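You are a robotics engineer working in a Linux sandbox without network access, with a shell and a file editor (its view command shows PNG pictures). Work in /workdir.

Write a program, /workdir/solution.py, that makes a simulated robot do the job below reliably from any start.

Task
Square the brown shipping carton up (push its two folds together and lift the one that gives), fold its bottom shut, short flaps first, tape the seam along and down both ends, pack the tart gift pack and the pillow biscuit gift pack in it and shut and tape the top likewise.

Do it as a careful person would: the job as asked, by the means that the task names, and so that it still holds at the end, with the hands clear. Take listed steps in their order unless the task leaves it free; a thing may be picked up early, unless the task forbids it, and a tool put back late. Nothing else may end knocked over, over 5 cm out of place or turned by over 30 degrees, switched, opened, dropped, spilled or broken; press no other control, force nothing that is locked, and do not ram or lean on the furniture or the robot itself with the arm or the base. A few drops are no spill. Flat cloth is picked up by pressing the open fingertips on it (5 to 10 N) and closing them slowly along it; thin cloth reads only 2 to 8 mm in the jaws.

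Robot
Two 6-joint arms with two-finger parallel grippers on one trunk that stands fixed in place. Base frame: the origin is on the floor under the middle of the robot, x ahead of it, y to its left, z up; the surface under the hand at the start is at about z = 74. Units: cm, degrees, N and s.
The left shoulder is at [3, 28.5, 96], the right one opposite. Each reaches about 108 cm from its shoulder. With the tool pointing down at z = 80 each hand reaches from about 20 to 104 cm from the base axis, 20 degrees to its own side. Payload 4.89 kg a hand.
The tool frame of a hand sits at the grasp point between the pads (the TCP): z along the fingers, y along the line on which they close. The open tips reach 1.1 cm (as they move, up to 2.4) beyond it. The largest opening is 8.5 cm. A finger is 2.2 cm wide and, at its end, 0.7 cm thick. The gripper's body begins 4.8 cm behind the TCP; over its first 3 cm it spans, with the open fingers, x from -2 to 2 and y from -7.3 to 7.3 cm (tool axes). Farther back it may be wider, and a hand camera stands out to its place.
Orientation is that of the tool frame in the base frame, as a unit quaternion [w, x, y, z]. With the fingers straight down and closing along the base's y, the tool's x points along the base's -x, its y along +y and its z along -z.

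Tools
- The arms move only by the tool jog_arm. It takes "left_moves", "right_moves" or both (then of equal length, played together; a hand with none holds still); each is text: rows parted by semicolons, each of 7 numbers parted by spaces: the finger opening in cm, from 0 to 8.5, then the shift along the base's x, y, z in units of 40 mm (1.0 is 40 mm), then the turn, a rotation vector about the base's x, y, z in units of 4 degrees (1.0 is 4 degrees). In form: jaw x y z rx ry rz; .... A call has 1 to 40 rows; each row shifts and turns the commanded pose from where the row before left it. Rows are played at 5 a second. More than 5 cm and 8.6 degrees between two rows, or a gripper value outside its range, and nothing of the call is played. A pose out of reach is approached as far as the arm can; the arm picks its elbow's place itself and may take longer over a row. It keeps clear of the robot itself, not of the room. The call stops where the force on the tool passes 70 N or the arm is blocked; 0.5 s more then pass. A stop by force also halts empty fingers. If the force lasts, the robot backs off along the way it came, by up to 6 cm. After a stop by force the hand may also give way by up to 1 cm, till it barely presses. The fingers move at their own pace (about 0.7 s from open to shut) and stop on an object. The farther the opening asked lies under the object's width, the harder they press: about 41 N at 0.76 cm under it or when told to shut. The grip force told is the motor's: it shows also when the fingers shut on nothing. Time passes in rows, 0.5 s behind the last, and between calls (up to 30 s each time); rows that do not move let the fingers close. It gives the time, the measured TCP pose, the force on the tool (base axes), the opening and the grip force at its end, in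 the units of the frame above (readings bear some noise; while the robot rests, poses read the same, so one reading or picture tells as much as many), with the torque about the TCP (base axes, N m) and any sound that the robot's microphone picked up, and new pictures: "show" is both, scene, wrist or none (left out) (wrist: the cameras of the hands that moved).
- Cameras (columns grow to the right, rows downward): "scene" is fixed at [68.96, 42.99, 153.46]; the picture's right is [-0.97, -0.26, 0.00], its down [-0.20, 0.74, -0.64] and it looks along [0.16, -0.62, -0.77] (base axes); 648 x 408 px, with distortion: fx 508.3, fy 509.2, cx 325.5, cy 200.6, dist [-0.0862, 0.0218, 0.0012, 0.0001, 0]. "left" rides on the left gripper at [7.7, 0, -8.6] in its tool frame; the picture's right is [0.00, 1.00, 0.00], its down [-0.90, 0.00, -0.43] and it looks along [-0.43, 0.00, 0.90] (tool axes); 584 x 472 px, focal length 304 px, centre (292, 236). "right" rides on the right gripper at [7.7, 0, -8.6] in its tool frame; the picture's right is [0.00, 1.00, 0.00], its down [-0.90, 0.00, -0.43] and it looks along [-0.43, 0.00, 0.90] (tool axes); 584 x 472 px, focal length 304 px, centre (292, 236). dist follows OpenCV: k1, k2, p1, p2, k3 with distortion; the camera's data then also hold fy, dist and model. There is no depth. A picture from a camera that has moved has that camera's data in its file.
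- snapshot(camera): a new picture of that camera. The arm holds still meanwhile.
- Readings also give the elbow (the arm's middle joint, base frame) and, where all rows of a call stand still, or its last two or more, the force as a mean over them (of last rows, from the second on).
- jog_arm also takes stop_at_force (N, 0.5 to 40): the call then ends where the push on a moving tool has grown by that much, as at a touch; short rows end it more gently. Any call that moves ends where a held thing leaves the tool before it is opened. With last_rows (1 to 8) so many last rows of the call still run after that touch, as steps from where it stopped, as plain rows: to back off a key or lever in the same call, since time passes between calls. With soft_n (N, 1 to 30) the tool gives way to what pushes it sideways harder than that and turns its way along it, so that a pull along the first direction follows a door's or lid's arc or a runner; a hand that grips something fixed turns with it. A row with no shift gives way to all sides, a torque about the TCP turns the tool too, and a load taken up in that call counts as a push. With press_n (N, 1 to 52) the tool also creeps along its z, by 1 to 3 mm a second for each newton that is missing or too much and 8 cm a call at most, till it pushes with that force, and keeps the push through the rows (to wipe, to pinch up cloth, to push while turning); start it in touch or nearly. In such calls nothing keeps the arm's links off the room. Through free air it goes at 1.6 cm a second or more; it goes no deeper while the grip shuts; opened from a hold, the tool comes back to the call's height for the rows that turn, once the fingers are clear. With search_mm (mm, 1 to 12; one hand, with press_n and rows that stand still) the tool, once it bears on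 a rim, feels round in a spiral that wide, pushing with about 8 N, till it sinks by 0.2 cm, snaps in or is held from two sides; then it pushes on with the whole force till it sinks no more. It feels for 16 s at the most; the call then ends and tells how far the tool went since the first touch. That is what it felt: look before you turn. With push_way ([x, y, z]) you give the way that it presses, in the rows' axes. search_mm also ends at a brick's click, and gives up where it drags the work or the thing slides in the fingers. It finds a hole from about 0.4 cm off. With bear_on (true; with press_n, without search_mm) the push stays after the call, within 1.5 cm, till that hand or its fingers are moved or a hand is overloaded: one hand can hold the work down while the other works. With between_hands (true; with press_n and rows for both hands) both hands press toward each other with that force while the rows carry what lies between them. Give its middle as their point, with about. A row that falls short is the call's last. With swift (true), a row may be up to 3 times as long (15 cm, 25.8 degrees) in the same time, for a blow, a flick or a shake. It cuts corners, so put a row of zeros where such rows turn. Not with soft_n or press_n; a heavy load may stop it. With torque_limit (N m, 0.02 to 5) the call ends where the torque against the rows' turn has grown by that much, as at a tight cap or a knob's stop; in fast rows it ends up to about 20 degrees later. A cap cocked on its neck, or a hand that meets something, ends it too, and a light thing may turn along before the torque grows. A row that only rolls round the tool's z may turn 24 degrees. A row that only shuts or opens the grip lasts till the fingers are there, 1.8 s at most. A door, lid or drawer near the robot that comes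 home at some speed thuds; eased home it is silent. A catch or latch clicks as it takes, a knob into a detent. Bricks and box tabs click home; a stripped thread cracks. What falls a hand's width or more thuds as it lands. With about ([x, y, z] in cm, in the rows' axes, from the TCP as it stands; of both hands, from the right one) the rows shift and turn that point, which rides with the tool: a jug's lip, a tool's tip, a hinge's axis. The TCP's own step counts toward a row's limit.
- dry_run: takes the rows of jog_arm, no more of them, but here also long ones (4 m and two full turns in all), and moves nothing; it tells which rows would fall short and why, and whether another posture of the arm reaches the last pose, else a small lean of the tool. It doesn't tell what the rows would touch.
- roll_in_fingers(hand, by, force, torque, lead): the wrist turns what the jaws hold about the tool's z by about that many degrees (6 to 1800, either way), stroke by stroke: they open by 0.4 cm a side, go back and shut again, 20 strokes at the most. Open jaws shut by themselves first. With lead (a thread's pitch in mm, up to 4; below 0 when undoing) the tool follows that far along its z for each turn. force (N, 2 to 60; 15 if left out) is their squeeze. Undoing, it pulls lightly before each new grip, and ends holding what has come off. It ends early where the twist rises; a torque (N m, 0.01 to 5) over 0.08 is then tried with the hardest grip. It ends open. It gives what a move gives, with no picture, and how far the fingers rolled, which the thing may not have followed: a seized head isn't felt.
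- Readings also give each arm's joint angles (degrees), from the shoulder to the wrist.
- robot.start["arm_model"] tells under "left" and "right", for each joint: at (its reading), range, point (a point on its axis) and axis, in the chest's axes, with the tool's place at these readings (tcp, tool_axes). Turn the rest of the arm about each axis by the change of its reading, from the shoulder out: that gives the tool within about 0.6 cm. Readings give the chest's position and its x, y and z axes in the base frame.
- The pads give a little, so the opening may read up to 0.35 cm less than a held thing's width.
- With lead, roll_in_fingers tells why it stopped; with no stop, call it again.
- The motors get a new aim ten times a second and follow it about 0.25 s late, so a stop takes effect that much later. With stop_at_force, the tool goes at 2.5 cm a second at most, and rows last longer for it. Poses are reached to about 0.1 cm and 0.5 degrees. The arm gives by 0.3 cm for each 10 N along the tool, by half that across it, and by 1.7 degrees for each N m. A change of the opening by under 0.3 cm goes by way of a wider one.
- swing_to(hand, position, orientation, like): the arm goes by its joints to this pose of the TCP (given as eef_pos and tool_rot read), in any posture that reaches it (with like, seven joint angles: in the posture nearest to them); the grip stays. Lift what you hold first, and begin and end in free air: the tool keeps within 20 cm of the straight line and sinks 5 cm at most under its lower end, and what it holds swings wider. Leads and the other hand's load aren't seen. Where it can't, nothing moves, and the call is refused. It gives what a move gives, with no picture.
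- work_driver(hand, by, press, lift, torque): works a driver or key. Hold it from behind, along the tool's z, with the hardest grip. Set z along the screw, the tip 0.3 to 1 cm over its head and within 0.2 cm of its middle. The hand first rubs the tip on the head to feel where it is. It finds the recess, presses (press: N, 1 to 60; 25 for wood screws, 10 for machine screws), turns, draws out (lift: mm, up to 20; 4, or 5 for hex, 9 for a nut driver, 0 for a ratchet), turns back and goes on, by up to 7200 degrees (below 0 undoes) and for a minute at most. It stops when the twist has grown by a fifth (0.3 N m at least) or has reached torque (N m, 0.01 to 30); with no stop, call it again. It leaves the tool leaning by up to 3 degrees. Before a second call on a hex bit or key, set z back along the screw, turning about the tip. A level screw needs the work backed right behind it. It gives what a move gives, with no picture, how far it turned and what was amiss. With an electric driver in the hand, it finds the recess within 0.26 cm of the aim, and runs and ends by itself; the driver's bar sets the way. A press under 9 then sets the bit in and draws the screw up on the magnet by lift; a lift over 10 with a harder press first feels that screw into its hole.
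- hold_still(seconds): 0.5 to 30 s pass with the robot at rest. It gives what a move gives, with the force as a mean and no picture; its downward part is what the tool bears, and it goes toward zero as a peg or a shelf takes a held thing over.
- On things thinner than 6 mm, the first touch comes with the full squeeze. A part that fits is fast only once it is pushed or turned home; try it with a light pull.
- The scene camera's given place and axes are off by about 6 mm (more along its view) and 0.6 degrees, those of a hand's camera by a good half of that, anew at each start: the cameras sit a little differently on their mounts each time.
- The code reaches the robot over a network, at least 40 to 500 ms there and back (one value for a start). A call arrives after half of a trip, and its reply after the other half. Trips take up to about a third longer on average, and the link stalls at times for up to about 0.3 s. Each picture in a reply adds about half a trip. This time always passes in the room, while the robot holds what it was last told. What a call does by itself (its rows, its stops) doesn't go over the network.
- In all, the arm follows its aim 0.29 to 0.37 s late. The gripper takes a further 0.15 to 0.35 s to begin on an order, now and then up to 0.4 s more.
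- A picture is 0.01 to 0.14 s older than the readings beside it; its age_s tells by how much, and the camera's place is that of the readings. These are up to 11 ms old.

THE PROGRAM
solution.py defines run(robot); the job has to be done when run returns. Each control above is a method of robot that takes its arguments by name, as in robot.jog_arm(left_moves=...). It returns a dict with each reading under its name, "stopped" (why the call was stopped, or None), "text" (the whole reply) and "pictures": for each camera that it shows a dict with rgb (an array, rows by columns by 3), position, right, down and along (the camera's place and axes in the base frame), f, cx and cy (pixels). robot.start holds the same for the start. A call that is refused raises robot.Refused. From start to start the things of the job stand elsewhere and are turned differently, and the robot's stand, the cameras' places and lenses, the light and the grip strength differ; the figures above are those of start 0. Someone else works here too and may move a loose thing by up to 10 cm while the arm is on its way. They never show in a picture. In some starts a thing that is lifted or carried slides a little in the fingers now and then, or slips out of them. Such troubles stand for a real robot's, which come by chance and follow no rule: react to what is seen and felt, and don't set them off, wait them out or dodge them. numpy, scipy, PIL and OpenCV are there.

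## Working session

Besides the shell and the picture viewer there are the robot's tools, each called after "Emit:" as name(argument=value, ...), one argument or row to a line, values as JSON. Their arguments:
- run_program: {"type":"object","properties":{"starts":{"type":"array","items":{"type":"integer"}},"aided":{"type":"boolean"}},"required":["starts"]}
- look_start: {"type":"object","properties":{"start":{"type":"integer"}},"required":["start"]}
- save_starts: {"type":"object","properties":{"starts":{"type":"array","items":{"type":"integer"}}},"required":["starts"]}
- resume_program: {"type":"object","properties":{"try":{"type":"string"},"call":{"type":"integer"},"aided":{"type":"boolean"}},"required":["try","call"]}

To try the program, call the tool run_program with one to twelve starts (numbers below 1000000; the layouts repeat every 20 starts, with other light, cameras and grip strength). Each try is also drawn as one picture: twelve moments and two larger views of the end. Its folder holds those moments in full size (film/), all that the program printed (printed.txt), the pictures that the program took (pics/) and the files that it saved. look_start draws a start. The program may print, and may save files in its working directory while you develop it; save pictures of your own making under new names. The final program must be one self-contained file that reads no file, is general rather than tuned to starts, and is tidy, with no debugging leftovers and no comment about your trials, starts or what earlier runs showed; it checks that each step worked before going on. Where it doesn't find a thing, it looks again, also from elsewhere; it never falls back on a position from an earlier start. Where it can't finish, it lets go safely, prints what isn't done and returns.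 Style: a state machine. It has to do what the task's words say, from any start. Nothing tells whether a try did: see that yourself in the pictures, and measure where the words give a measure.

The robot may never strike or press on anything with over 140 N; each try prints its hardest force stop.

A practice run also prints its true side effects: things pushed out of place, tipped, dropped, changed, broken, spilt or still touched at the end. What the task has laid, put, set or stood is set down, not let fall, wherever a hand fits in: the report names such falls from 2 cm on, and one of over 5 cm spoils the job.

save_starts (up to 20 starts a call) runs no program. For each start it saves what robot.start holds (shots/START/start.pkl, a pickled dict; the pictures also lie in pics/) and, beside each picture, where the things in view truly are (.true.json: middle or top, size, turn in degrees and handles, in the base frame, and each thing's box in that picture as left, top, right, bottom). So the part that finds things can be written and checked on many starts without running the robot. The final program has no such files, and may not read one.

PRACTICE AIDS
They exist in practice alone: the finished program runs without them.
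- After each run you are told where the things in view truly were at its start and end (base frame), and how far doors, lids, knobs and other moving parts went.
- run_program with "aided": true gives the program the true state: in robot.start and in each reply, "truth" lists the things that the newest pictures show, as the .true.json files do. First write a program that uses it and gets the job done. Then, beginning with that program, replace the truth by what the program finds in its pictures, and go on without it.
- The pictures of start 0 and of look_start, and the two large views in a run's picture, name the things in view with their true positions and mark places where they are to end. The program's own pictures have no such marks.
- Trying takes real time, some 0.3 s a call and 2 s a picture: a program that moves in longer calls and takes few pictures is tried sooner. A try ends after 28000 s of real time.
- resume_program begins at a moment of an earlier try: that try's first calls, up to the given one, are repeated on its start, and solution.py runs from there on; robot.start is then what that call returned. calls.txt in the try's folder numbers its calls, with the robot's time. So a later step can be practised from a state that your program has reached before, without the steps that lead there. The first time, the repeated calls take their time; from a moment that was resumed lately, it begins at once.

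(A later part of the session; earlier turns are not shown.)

View /workdir/v/m.png

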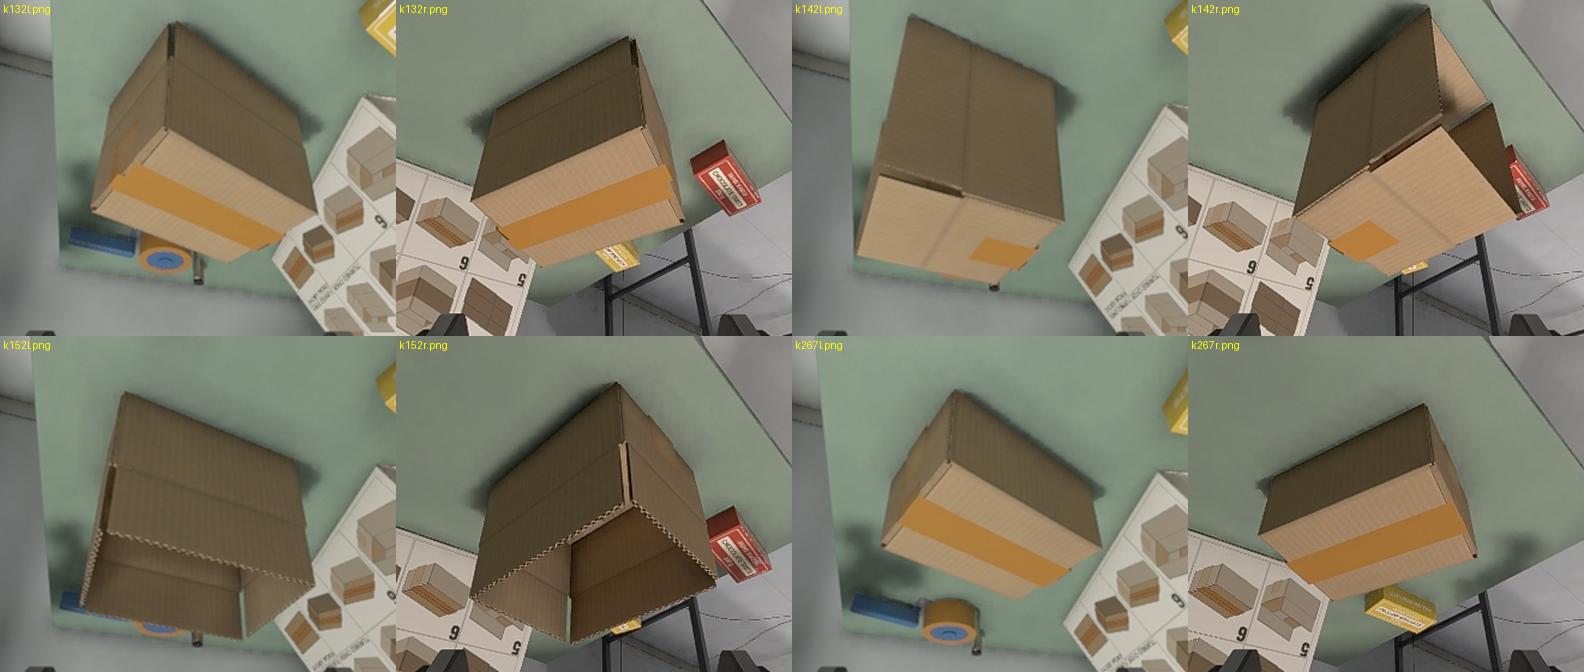

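```bash
cd /workdir/dev; ls -la . src; wc -l src/*.py; cat build.py; cat src/10_base.py src/20_rig.py
```

```text
.:
total 116
drwxr-xr-x 4 agent agent 4096 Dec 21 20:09 .
drwxr-xr-x 8 agent agent 4096 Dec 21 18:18 ..
drwxr-xr-x 2 agent agent 4096 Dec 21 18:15 __pycache__
-rw-r--r-- 1 agent agent 4462 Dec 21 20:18 aid.py
-rw-r--r-- 1 agent agent  726 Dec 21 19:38 build.py
-rw-r--r-- 1 agent agent 2695 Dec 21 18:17 cam.py
-rw-r--r-- 1 agent agent 3451 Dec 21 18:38 e1.py
-rw-r--r-- 1 agent agent 5152 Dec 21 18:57 e2.py
-rw-r--r-- 1 agent agent 1967 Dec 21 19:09 e3.py
-rw-r--r-- 1 agent agent 1548 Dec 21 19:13 e4.py
-rw-r--r-- 1 agent agent  894 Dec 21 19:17 e5.py
-rw-r--r-- 1 agent agent 2748 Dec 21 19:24 fake.py
-rw-r--r-- 1 agent agent 3041 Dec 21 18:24 kin.py
-rwxr-xr-x 1 agent agent  215 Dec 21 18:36 last.sh
-rw-r--r-- 1 agent agent 1341 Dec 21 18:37 layouts.py
-rw-r--r-- 1 agent agent 4524 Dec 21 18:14 lib.py
-rw-r--r-- 1 agent agent 1179 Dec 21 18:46 map.py
-rw-r--r-- 1 agent agent  648 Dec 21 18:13 mont.py
drwxr-xr-x 2 agent agent 4096 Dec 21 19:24 src
-rw-r--r-- 1 agent agent 1673 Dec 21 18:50 t1.py
-rw-r--r-- 1 agent agent  884 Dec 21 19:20 t2.py
-rw-r--r-- 1 agent agent 2433 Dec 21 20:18 t3.py
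-rw-r--r-- 1 agent agent 1289 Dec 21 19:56 t4.py
-rw-r--r-- 1 agent agent 4065 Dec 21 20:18 truth.py
-rw-r--r-- 1 agent agent 1525 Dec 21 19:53 x1.py
-rw-r--r-- 1 agent agent 1368 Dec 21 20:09 x2.py

src:
total 56
drwxr-xr-x 2 agent agent  4096 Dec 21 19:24 .
drwxr-xr-x 4 agent agent  4096 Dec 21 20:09 ..
-rw-r--r-- 1 agent agent  3578 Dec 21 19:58 10_base.py
-rw-r--r-- 1 agent agent  7210 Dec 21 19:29 20_rig.py
-rw-r--r-- 1 agent agent  2446 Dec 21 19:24 30_carton.py
-rw-r--r-- 1 agent agent   249 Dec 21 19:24 40_eyes.py
-rw-r--r-- 1 agent agent 27811 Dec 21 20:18 50_job.py
  131 src/10_base.py
  160 src/20_rig.py
   54 src/30_carton.py
   10 src/40_eyes.py
  551 src/50_job.py
  906 total
"""build.py: final; build.py dev [r=RUN:CALL] [u=STATE] [real] [extra.py]"""
import sys,glob
src=''.join(open(f).read() for f in sorted(glob.glob('/workdir/dev/src/*.py')))
A=sys.argv[1:]
if A:
    o=dict(a.split('=') for a in A if '=' in a); res=None
    if 'r' in o:
        run,call=o['r'].split(':'); d=glob.glob('/workdir/runs/%03d_*'%int(run))[0]; res=glob.glob(d+'/state_%s.pkl'%call)[0]
    src+='\n\nRESUME=%r; UNTIL=%r; TRUE_EYES=%r; TRACE=%r\n'%(res,o.get('u','').replace('_',' '),'real' not in A,o.get('t','').replace('_',' ').split(','))
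    src+=''.join(open(f).read()+'\n' for f in ['/workdir/dev/aid.py','/workdir/dev/truth.py']+[a for a in A if a.endswith('.py')])
open('/workdir/solution.py','w').write(src)
import itertools

import cv2
import numpy as np
from scipy import ndimage, optimize
from scipy.spatial.transform import Rotation

# ---------------------------------------------------------------- sizes (cm)

TABLE = 74.0                        # height of the table top
LONG, SHORT = 20.0, 14.0            # the carton's walls, from fold to fold
BOARD = 0.35
FLAP = 7.15
LONG_HINGE, SHORT_HINGE = 5.05, 4.65    # the flaps' creases, from the middle of the walls
PACK = np.array([12.5, 5.6, 3.8])
ROLLER = 1.35                       # radius of the tape gun's roller
TAPE_WIDTH = 4.8
TAPE_END = 5.0                      # how far the tape goes down each end
FINGER = 1.1                        # half the width of a finger


# ---------------------------------------------------------------- geometry

X, Y, Z = np.eye(3)
HANDS = ("left", "right")
SIDE = {"left": 1, "right": -1}


def vec(*values):
    return np.array(values, float)


def unit(v):
    return np.asarray(v, float) / np.linalg.norm(v)


def sin(degrees):
    return np.sin(np.radians(degrees))


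def cos(degrees):
    return np.cos(np.radians(degrees))


def wrap(degrees, period=360.0):
    return (degrees + period / 2) % period - period / 2


def shift(*v):
    """A pose (4 x 4) that only shifts."""
    m = np.eye(4)
    m[:3, 3] = v[0] if len(v) == 1 else v
    return m


def turn(axis, degrees):
    """A pose that only turns about a unit axis."""
    x, y, z = axis
    cross = np.array([[0, -z, y], [z, 0, -x], [-y, x, 0]])
    m = np.eye(4)
    m[:3, :3] += sin(degrees) * cross + (1 - cos(degrees)) * cross @ cross
    return m


def facing(z, x):
    """The turn whose z axis is z and whose x axis is as near to x as can be."""
    z = unit(z)
    x = unit(x - z * np.dot(x, z))
    m = np.eye(4)
    m[:3, :3] = np.stack([x, np.cross(z, x), z], 1)
    return m


def level(x, y, z, yaw):
    return shift(x, y, z) @ turn(Z, yaw)


def place(pose, points):
    return np.asarray(points, float) @ pose[:3, :3].T + pose[:3, 3]


def inverse(pose):
    return np.linalg.inv(pose)


def heading(pose):
    return np.degrees(np.arctan2(pose[1, 0], pose[0, 0]))


def between(a, b):
    """Shift and rotation vector (degrees) that lead from pose a to pose b."""
    return b[:3, 3] - a[:3, 3], np.degrees(Rotation.from_matrix(b[:3, :3] @ a[:3, :3].T).as_rotvec())


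def blend(a, b, part):
    d, w = between(a, b)
    m = a.copy()
    m[:3, :3] = Rotation.from_rotvec(np.radians(w * part)).as_matrix() @ a[:3, :3]
    m[:3, 3] += d * part
    return m


def steps(first, last, longest):
    """Evenly spaced values after first, up to and including last."""
    return np.linspace(first, last, max(1, int(np.ceil(abs(last - first) / longest - 1e-6))) + 1)[1:]


def lean(toward, degrees, camera):
    """The turn of a tool that points down, its body leaning toward a level direction."""
    return facing(-Z * cos(degrees) - unit(toward) * sin(degrees), camera)


def tip_reach(jaw):
    """How far the fingertips stand beyond the tool's centre point."""
    return float(np.interp(jaw, [0, 2, 4, 5, 6, 7, 8.5], [2.36, 2.35, 2.2, 2.08, 1.9, 1.65, 1.12]))


def tip(point, orientation, jaw, x=0.0, y=0.0):
    """The tool pose that puts the spot (x, y) of the fingertips' end on a point."""
    return shift(point) @ orientation @ shift(-x, -y, -tip_reach(jaw))


def each(poses):
    """A list of {hand: pose} as {hand: list of poses}."""
    return {hand: [p[hand] for p in poses] for hand in poses[0]}


def raised(poses, by):
    return {hand: shift(0, 0, by) @ pose for hand, pose in poses.items()}


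# ---------------------------------------------------------------- the two arms

class Trouble(Exception):
    """A step did not work."""


class Arm:
    """One arm's chain of joints, to foresee what it can reach."""

    def __init__(self, model, chest):
        self.at = np.array(model["at"], float)
        self.low, self.high = np.array(model["range"], float).T
        self.points = np.array(model["point"], float) + chest
        self.axes = np.array(model["axis"], float)
        self.tool = shift(np.array(model["tcp"]) + chest)
        self.tool[:3, :3] = np.array(model["tool_axes"]).T

    def forward(self, angles):
        """The tool's pose, and a point on each joint's axis and that axis."""
        m, points, axes = np.eye(4), [], []
        for point, axis, by in zip(self.points, self.axes, angles - self.at):
            points.append(place(m, point))
            axes.append(m[:3, :3] @ axis)
            m = m @ shift(point) @ turn(axis, by) @ shift(-point)
        return m @ self.tool, np.array(points), np.array(axes)

    def solve(self, goal):
        """Joint angles for a tool pose in the arm's usual posture, and by how much they miss it."""
        angles = self.at.copy()
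        for _ in range(60):
            pose, points, axes = self.forward(angles)
            d, w = between(pose, goal)
            miss = np.r_[d, 20 * np.radians(w)]
            if np.linalg.norm(miss) < 0.05:
                break
            slope = np.vstack([np.cross(axes, pose[:3, 3] - points).T, 20 * axes.T])
            step = np.degrees(np.linalg.solve(slope.T @ slope + np.eye(len(angles)), slope.T @ miss))
            angles += step * min(1, 12 / np.abs(step[:-1]).max())
            angles[:-1] = np.clip(angles[:-1], self.low[:-1], self.high[:-1])
        angles[-1] = wrap(angles[-1])
        return angles, np.linalg.norm(miss)

    def spare(self, goal):
        """Degrees left to the nearest joint stop or to a stretched elbow; below 0 if out of reach."""
        angles, miss = self.solve(goal)
        room = np.minimum(angles - self.low, self.high - angles)
        room[3] -= 12
        return -miss if miss > 0.1 else room[self.high > self.low].min()

    def within_reach(self, pose):
        """The pose, drawn toward the shoulder as far as it takes to keep the elbow bent."""
        inward = unit((self.points[0] - pose[:3, 3]) * [1, 1, 0])
        for _ in range(12):
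            angles, miss = self.solve(pose)
            if miss < 0.1 and angles[3] > 22:
                break
            pose = shift(1.5 * inward) @ pose
        return pose


class Rig:
    """Moves the hands through poses and keeps the newest readings."""

    def __init__(self, robot):
        self.robot = robot
        self.now = robot.start
        self.arms = {h: Arm(self.now["arm_model"][h], vec(*self.now["chest position"])) for h in HANDS}
        self.aim = {h: self.pose(h) for h in HANDS}
        self.jaw = {h: min(8.5, self.width(h)) for h in HANDS}
        self.heard = ""

    def pose(self, hand):
        w, x, y, z = self.now[hand + "_tool_rot"]
        m = shift(self.now[hand + "_eef_pos"])
        m[:3, :3] = Rotation.from_quat([x, y, z, w]).as_matrix()
        return m

    def force(self, hand):
        return vec(*self.now.get(hand + "_mean force", self.now[hand + "_wrist_force"]))

    def width(self, hand):
        return float(self.now[hand + "_gripper_width"])

    def move(self, left=None, right=None, jaw=None, step=3.0, swing=6.0, rest=0, **options):
        """Goes through a pose or a list of poses with one hand or both; tells why it stopped, if it did.

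        jaw is one opening for the moving hands, or one for each by name. step (cm) and swing
        (degrees) are the longest row; rest rows stand still at the end.
        """
        ways = {h: [w] if isinstance(w, np.ndarray) else list(w)
                for h, w in zip(HANDS, (left, right)) if w is not None}
        if jaw is not None:
            self.jaw.update(jaw if isinstance(jaw, dict) else {h: jaw for h in ways})
        at = {h: self.aim[h] for h in ways}
        rows = []
        for i in range(max(len(w) for w in ways.values())):
            to = {h: w[min(i, len(w) - 1)] for h, w in ways.items()}
            gaps = [between(at[h], to[h]) for h in ways]
            count = max(max(np.linalg.norm(d) / step, np.linalg.norm(w) / swing) for d, w in gaps)
            parts = steps(0, 1, 1 / max(count, 1))
            rows += [{h: blend(at[h], to[h], part) for h in ways} for part in parts]
            at = to
        rows += [at] * rest
        for batch in np.array_split(rows, (len(rows) + 39) // 40):
            stopped = self._play(batch, options)
            if stopped:
                return stopped
        return None

    def _play(self, rows, options):
        moves = {}
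        for hand in rows[0]:
            lines = []
            for row in rows:
                d, w = between(self.aim[hand], row[hand])
                lines.append(" ".join("%.5f" % v for v in (self.jaw[hand], *(d / 4), *(w / 4))))
                self.aim[hand] = row[hand]
            moves[hand + "_moves"] = "; ".join(lines)
        self.now = self.robot.jog_arm(**moves, **options)
        self.heard += " ".join(line for line in self.now["text"].split("\n") if line.startswith("heard"))
        if self.now["stopped"] or "out of reach" in self.now["text"]:
            self.aim = {h: self.pose(h) for h in HANDS}
        return self.now["stopped"]

    def go(self, left=None, right=None, **options):
        """A move that has to get through."""
        stopped = self.move(left, right, **options)
        if stopped:
            raise Trouble("a move was " + stopped.split(";")[0])

    def way(self, hand, goal, height):
        """Up, across at a height and down again, rolling the way that the wrist's stops allow."""
        start = self.aim[hand]
        roll = self.now[hand + "_joint angles"][-1] - self.arms[hand].solve(goal)[0][-1]
        roll *= -np.sign(self.arms[hand].axes[-1] @ self.arms[hand].tool[:3, 2])
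        first, last = (shift(0, 0, max(0, height - p[2, 3])) @ p for p in (start, goal))
        parts = np.linspace(0, 1, 5)
        poses = [blend(first, last @ turn(Z, -roll), t) @ turn(Z, roll * t) for t in parts]
        return [self.arms[hand].within_reach(pose) for pose in poses] + [goal]

    def travel(self, goals, height=0.0, jaw=None):
        for attempt in range(2):
            ways = {h: self.way(h, goal, height) for h, goal in goals.items()}
            stopped = self.move(**ways, jaw=jaw, step=4.0, swing=8.0)
            if not stopped or "left the tool" not in stopped or any(self.jaw[h] == 0 for h in goals):
                break
        if stopped:
            raise Trouble("a move was " + stopped.split(";")[0])

    def touch(self, hand, goal, force=3.0, step=0.3):
        """Creeps toward a pose; tells whether something was met on the way."""
        return bool(self.move(**{hand: goal}, stop_at_force=force, step=step))

    def grip(self, hands, jaw, rest=6):
        self.move(**{h: self.aim[h] for h in hands}, jaw=jaw, rest=rest)

    def wait(self, seconds):
        self.now = self.robot.hold_still(seconds=seconds)
```

```bash
cd /workdir/dev; cat src/30_carton.py src/40_eyes.py truth.py aid.py
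```

```text
# ---------------------------------------------------------------- the carton's shape

CORNERS = np.array(list(itertools.product((-1, 1), repeat=3)), float)


class Carton:
    """Four walls and eight flaps.

    The frame sits in the middle of the tube: x along the long walls, z toward the bottom end.
    angle is that between the walls (2 flat, 90 square). flaps[end][wall] is how far a flap is
    folded in; end 0 is the bottom, walls 0 and 1 are the short ones, 2 and 3 the long ones.
    """

    def __init__(self, pose, angle=90.0, flaps=None):
        self.pose = pose
        self.angle = angle
        self.flaps = np.zeros((2, 4)) if flaps is None else np.array(flaps, float)

    def wall(self, index):
        """A wall's frame in the middle of its board: x along it, y outward, z toward the bottom."""
        along = vec(cos(self.angle), sin(self.angle), 0) * SHORT / 2
        middle = (-X * LONG / 2, X * LONG / 2, -along, along)[index]
        yaw = (self.angle, self.angle + 180, 180, 0)[index]
        return self.pose @ shift(middle) @ turn(Z, yaw) @ shift(0, BOARD / 2, 0)

    def boards(self):
        """The eight corners of each wall and flap, as an array of 12 x 8 x 3."""
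        boards = []
        for index in range(4):
            frame = self.wall(index)
            width, hinge = (SHORT, SHORT_HINGE) if index < 2 else (LONG, LONG_HINGE)
            boards.append(place(frame, CORNERS * [width / 2, BOARD / 2, hinge]))
            for end, sign in enumerate((1, -1)):
                flap = frame @ shift(0, 0, sign * hinge) @ turn(X, sign * self.flaps[end, index])
                boards.append(place(flap @ shift(0, 0, sign * FLAP / 2), CORNERS * [width / 2 - 0.2, BOARD / 2, FLAP / 2]))
        return np.array(boards)

    def posed(self, pose):
        return Carton(pose, self.angle, self.flaps)

    def resting(self, gap=0.0):
        """The same carton, moved up or down till it is that far above the table."""
        return self.posed(shift(0, 0, TABLE + gap - self.boards()[..., 2].min()) @ self.pose)

    def footing(self):
        """A level frame in the middle of a standing carton, x along the seam and away from the robot."""
        return level(*self.pose[:3, 3], wrap(heading(self.pose), 180))


def lying(x, y, yaw, angle):
    """A carton that lies on a long wall; yaw is the direction of the fold that gives."""
    return Carton(level(x, y, 0, yaw) @ turn(X, 90), angle).resting()


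# ---------------------------------------------------------------- seeing

class Eyes:
    def __init__(self, robot):
        self.robot = robot

    def picture(self, camera):
        return self.robot.snapshot(camera=camera)["pictures"][camera]


import os
class TruthEyes:
    def __init__(s,robot): s.robot=robot; s.job=None
    def picture(s,camera):
        r=s.robot.snapshot(camera=camera); p=dict(r['pictures'][camera]); p['truth']=r.get('truth'); p['name']=camera
        p['tools']={h:s.job.rig.pose(h) for h in HANDS}; p['jaws']={h:s.job.rig.width(h) for h in HANDS}; p['joints']={h:s.job.rig.now[h+'_joint angles'] for h in HANDS}
        return p
    def keep(s,kind,pictures,**k):
        s.robot.T={}
        for p in pictures: s.robot.take(p)
        pickle.dump(dict(kind=kind,pictures=pictures,state=s.job.state,**k),open('see_%03d_%s.pkl'%(s.robot.n,kind),'wb'))
    def thing(s,n):
        if n not in s.robot.T: s.robot.snapshot(camera='scene')
        t=s.robot.T.get(n) or s.robot.ever[n]; return level(*t['centre'],t['yaw'])
    def true_carton(s,guess):
        K=s.robot.K()
        if K is None: s.robot.snapshot(camera='scene'); K=s.robot.K()
        F=np.zeros((2,4)) if guess is None else guess.flaps.copy()
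        for e,en in enumerate(('bottom','top')):
            for i,w in enumerate(('left','right','front','back')):
                t=s.robot.T.get('C %s %s flap'%(w,en))
                if t: F[e,i]=t['now']
        print('#%d see'%s.robot.n,K[:3,3].round(1),'x',K[:3,0].round(2),'z',K[:3,2].round(2),'a%.0f'%s.robot.ang,F.round().astype(int).tolist())
        return Carton(K,s.robot.ang,F)
    def everything(s,pictures):
        s.keep('all',pictures); g=s.thing('blue tape gun')
        return vec(g[0,3]-15.3,g[1,3]),g@shift(13.95,-4.9,0),s.true_carton(None),{k:s.thing(n) for k,n in NAMES.items()}
    def carton(s,pictures,guess):
        s.keep('carton',pictures,guess=(guess.pose,guess.angle,guess.flaps)); return s.true_carton(guess)
    def gun(s,pictures,guess):
        s.keep('gun',pictures,guess=guess); return s.thing('blue tape gun')@shift(13.95,-4.9,0)
    def pack(s,pictures,name,guess):
        s.keep('pack',pictures,guess=guess,name=name); return s.thing(NAMES[name])
    def held_gun(s,p,guess,carton):
        s.keep('held',[p],guess=guess,carton=(carton.pose,carton.angle,carton.flaps)); t=s.robot.see(('right','scene')).get('blue tape gun')
        if not t: print('gun unseen'); return guess
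        c=place(inverse(guess),t['centre'])-[-13.95,4.9,0]; h=place(inverse(guess),t['handles'][0])-[-23.2,3.1,0]
        return guess@shift(-13.95+c[0],0,c[2])@turn(Y,-np.degrees((c[2]-h[2])/9.25))@shift(13.95,0,0)
    def __getattr__(s,n):
        def f(p,*a):
            s.keep(n,p if isinstance(p,list) else [p],args=[(x.pose,x.angle,x.flaps) if isinstance(x,Carton) else x for x in a])
        return f
NAMES={'tart':'tart gift pack','pillow':'pillow biscuit gift pack'}
def run(robot):
    spy=Spy(robot); state='survey'
    if RESUME:
        d=pickle.load(open(RESUME,'rb')); spy.start=dict(spy.start); spy.start['arm_model']=d['model']; spy.start['chest position']=d['chest']
        if 'left_eef_pos' not in spy.start: spy.start.update(d['now']); spy.last=spy.start
    job=Job(spy)
    if TRUE_EYES: job.eyes=TruthEyes(spy); job.eyes.job=job
    if RESUME:
        d=pickle.load(open(RESUME,'rb')); spy.n=d.pop('n'); state=d.pop('state'); job.rig.aim=d.pop('aim'); job.rig.jaw=d.pop('jaw'); d.pop('now')
        d['carton']=Carton(*d['carton']); job.__dict__.update(d)
    else: job.model=robot.start['arm_model']; job.chest=robot.start['chest position']
    while state and state!=UNTIL:
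        job.state=state; spy.trace=state in TRACE and state
        if job.carton is not None:
            d={k:v for k,v in job.__dict__.items() if k not in('rig','eyes')}; c=job.carton
            d.update(carton=(c.pose,c.angle,c.flaps),n=spy.n,aim=job.rig.aim,now={k:v for k,v in job.rig.now.items() if k not in('pictures','truth')},jaw=job.rig.jaw); pickle.dump(d,open('state_%d.pkl'%spy.n,'wb'))
        print('== %s @%d t%.0f'%(state,spy.n,spy.last['t']))
        try: state=getattr(job,state.replace(' ','_'))()
        except Trouble as e:
            print('TROUBLE',e); spy.feel(); spy.state('end',('scene','left','right'),'trouble'); return
import pickle, sys
from PIL import Image
np.set_printoptions(precision=2, suppress=True, linewidth=200)
class Spy:
    """wraps robot: logs calls, collects truth"""
    def __init__(s,robot): s.r=robot; s.start=robot.start; s.Refused=robot.Refused; s.T={}; s.ever={}; s.last=robot.start; s.n=0; s.trace=False; s.take(robot.start)
    def take(s,r):
        for t in r.get('truth') or []: s.T[t['name'].replace('brown shipping carton','C')]=s.ever[t['name']]=t
        if 'left_eef_pos' in r: s.last=r
        return r
    def __getattr__(s,name):
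        def f(**k):
            r=s.take(getattr(s.r,name)(**k)); s.n+=1
            if name in('jog_arm','swing_to'):
                known=('t:','left_','right_','chest','picture','stopped','left joints','right joints','stops so far','hardest press')+(('heard: rip',) if 'snap' not in r['text'] else ())
                ex=' | '.join(l for l in r['text'].split('\n') if l and not l.startswith(known))[:260]
                st=r['stopped'] or ''
                if 'changed by as much' in st: st='touch'
                if ex or (st and st!='touch'): print('  !%d'%s.n,st[:110],ex)
                if s.trace: s.traced(r)
            return r
        return f
    def traced(s,r):
        n=s.n; T=s.see(('scene',),'t%03d'%n); K=s.K(); o='  t%d'%n
        if K is not None:
            o+=' K%s y%.0f z%.2f a%.0f '%(K[:3,3].round(1),heading(K),K[2,2],s.ang)+' '.join('%s=%.0f'%(k[2].upper()+k.split()[2][0],t['now']) for k,t in sorted(T.items()) if 'flap' in k and abs(t['now'])>3)
        f=lambda h:np.array(r.get(h+'_mean force',r[h+'_wrist_force'])).round(0).astype(int).tolist()
        g=T.get('blue tape gun')
        if g and r['right_gripper_width']<3 and g['centre'][2]>79:
            w,x,y,z=r['right_tool_rot']; m=shift(r['right_eef_pos']); m[:3,:3]=Rotation.from_quat([x,y,z,w]).as_matrix(); G=m@inverse(GUN_GRIP)
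            o+=' gun%s'%(place(inverse(G),g['centre'])-[-13.95,4.9,0]).round(1)
        for k,nm in NAMES.items():
            if nm in T and s.trace in('take pack','put pack'): o+=' %s%s t%d'%(k[0],np.round(T[nm]['centre'],1),T[nm]['tilt'])
        print(o,'L',f('left'),'R',f('right'))
    def see(s,cams=('scene',),name=None):
        s.T={}
        for c in cams:
            r=s.snapshot(camera=c)
            if name: save(r['pictures'][c],name+('_'+c[0] if len(cams)>1 else ''),r.get('truth'))
        return s.T
    def state(s,tag='',cams=('scene',),name=None):
        T=s.see(cams,name); c=T.get('C')
        w=[t['now'] for k,t in T.items() if k in('C left wall','C right wall')]+[180-t['now'] for k,t in T.items() if k=='C back wall']
        fl=' '.join('%s=%.0f'%(k[2].upper()+k.split()[2][0],t['now']) for k,t in sorted(T.items()) if 'flap' in k and abs(t['now'])>.5)
        K=s.K()
        print('#%d %s:'%(s.n,tag),'ang',w[:1],fl,'' if K is None else 'K %s x%s z%s'%(K[:3,3].round(1),K[:3,0].round(2),K[:3,2].round(2)))
    def K(s):
        """tube frame from whatever parts are seen: x to right wall, y to back wall, z to bottom"""
        T=s.T; w=[t['now'] for k,t in T.items() if k in('C left wall','C right wall')]+[180-t['now'] for k,t in T.items() if k=='C back wall']
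        if not w: return None
        a=w[0]; d=vec(cos(a),sin(a),0); n=vec(-sin(a),cos(a),0)
        W={'front':(-7*d-.175*Y,5.05,Y),'back':(7*d+.175*Y,5.05,-Y),'left':(-10*X+.175*n,4.65,-n),'right':(10*X-.175*n,4.65,n)}
        P=[];Q=[]
        for k,(c,h,inw) in W.items():
            t=T.get('C' if k=='front' else 'C %s wall'%k)
            if t: P.append(c); Q.append(t['centre'])
            for e,g in(('bottom',1),('top',-1)):
                t=T.get('C %s %s flap'%(k,e))
                if t: P+= [c+g*h*Z, c+g*(h+3.6*cos(t['now']))*Z+3.6*sin(t['now'])*inw]; Q+=[t['pivot'],t['centre']]
        P=np.array(P);Q=np.array(Q)
        if len(P)<3 or np.linalg.svd(P-P.mean(0))[1][1]<1: return None
        R,_=Rotation.align_vectors(Q-Q.mean(0),P-P.mean(0)); K=np.eye(4); K[:3,:3]=R.as_matrix(); K[:3,3]=Q.mean(0)-K[:3,:3]@P.mean(0); s.ang=a
        return K
    def feel(s,tag='',hs=HANDS):
        r=s.last
        print('#%d %s t=%.0f'%(s.n,tag,r['t']),*['%s p%s F%s T%s w%.2f'%(h[0].upper(),np.round(r[h+'_eef_pos'],1),np.array(r[h+'_wrist_force']),np.array(r[h+'_torque']),r[h+'_gripper_width']) for h in hs])
def save(p,name,truth=None):
    Image.fromarray(np.asarray(p['rgb']).astype('uint8')).save(name+'.png'); pickle.dump(dict(pic=p,truth=truth),open(name+'.pkl','wb'))
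```

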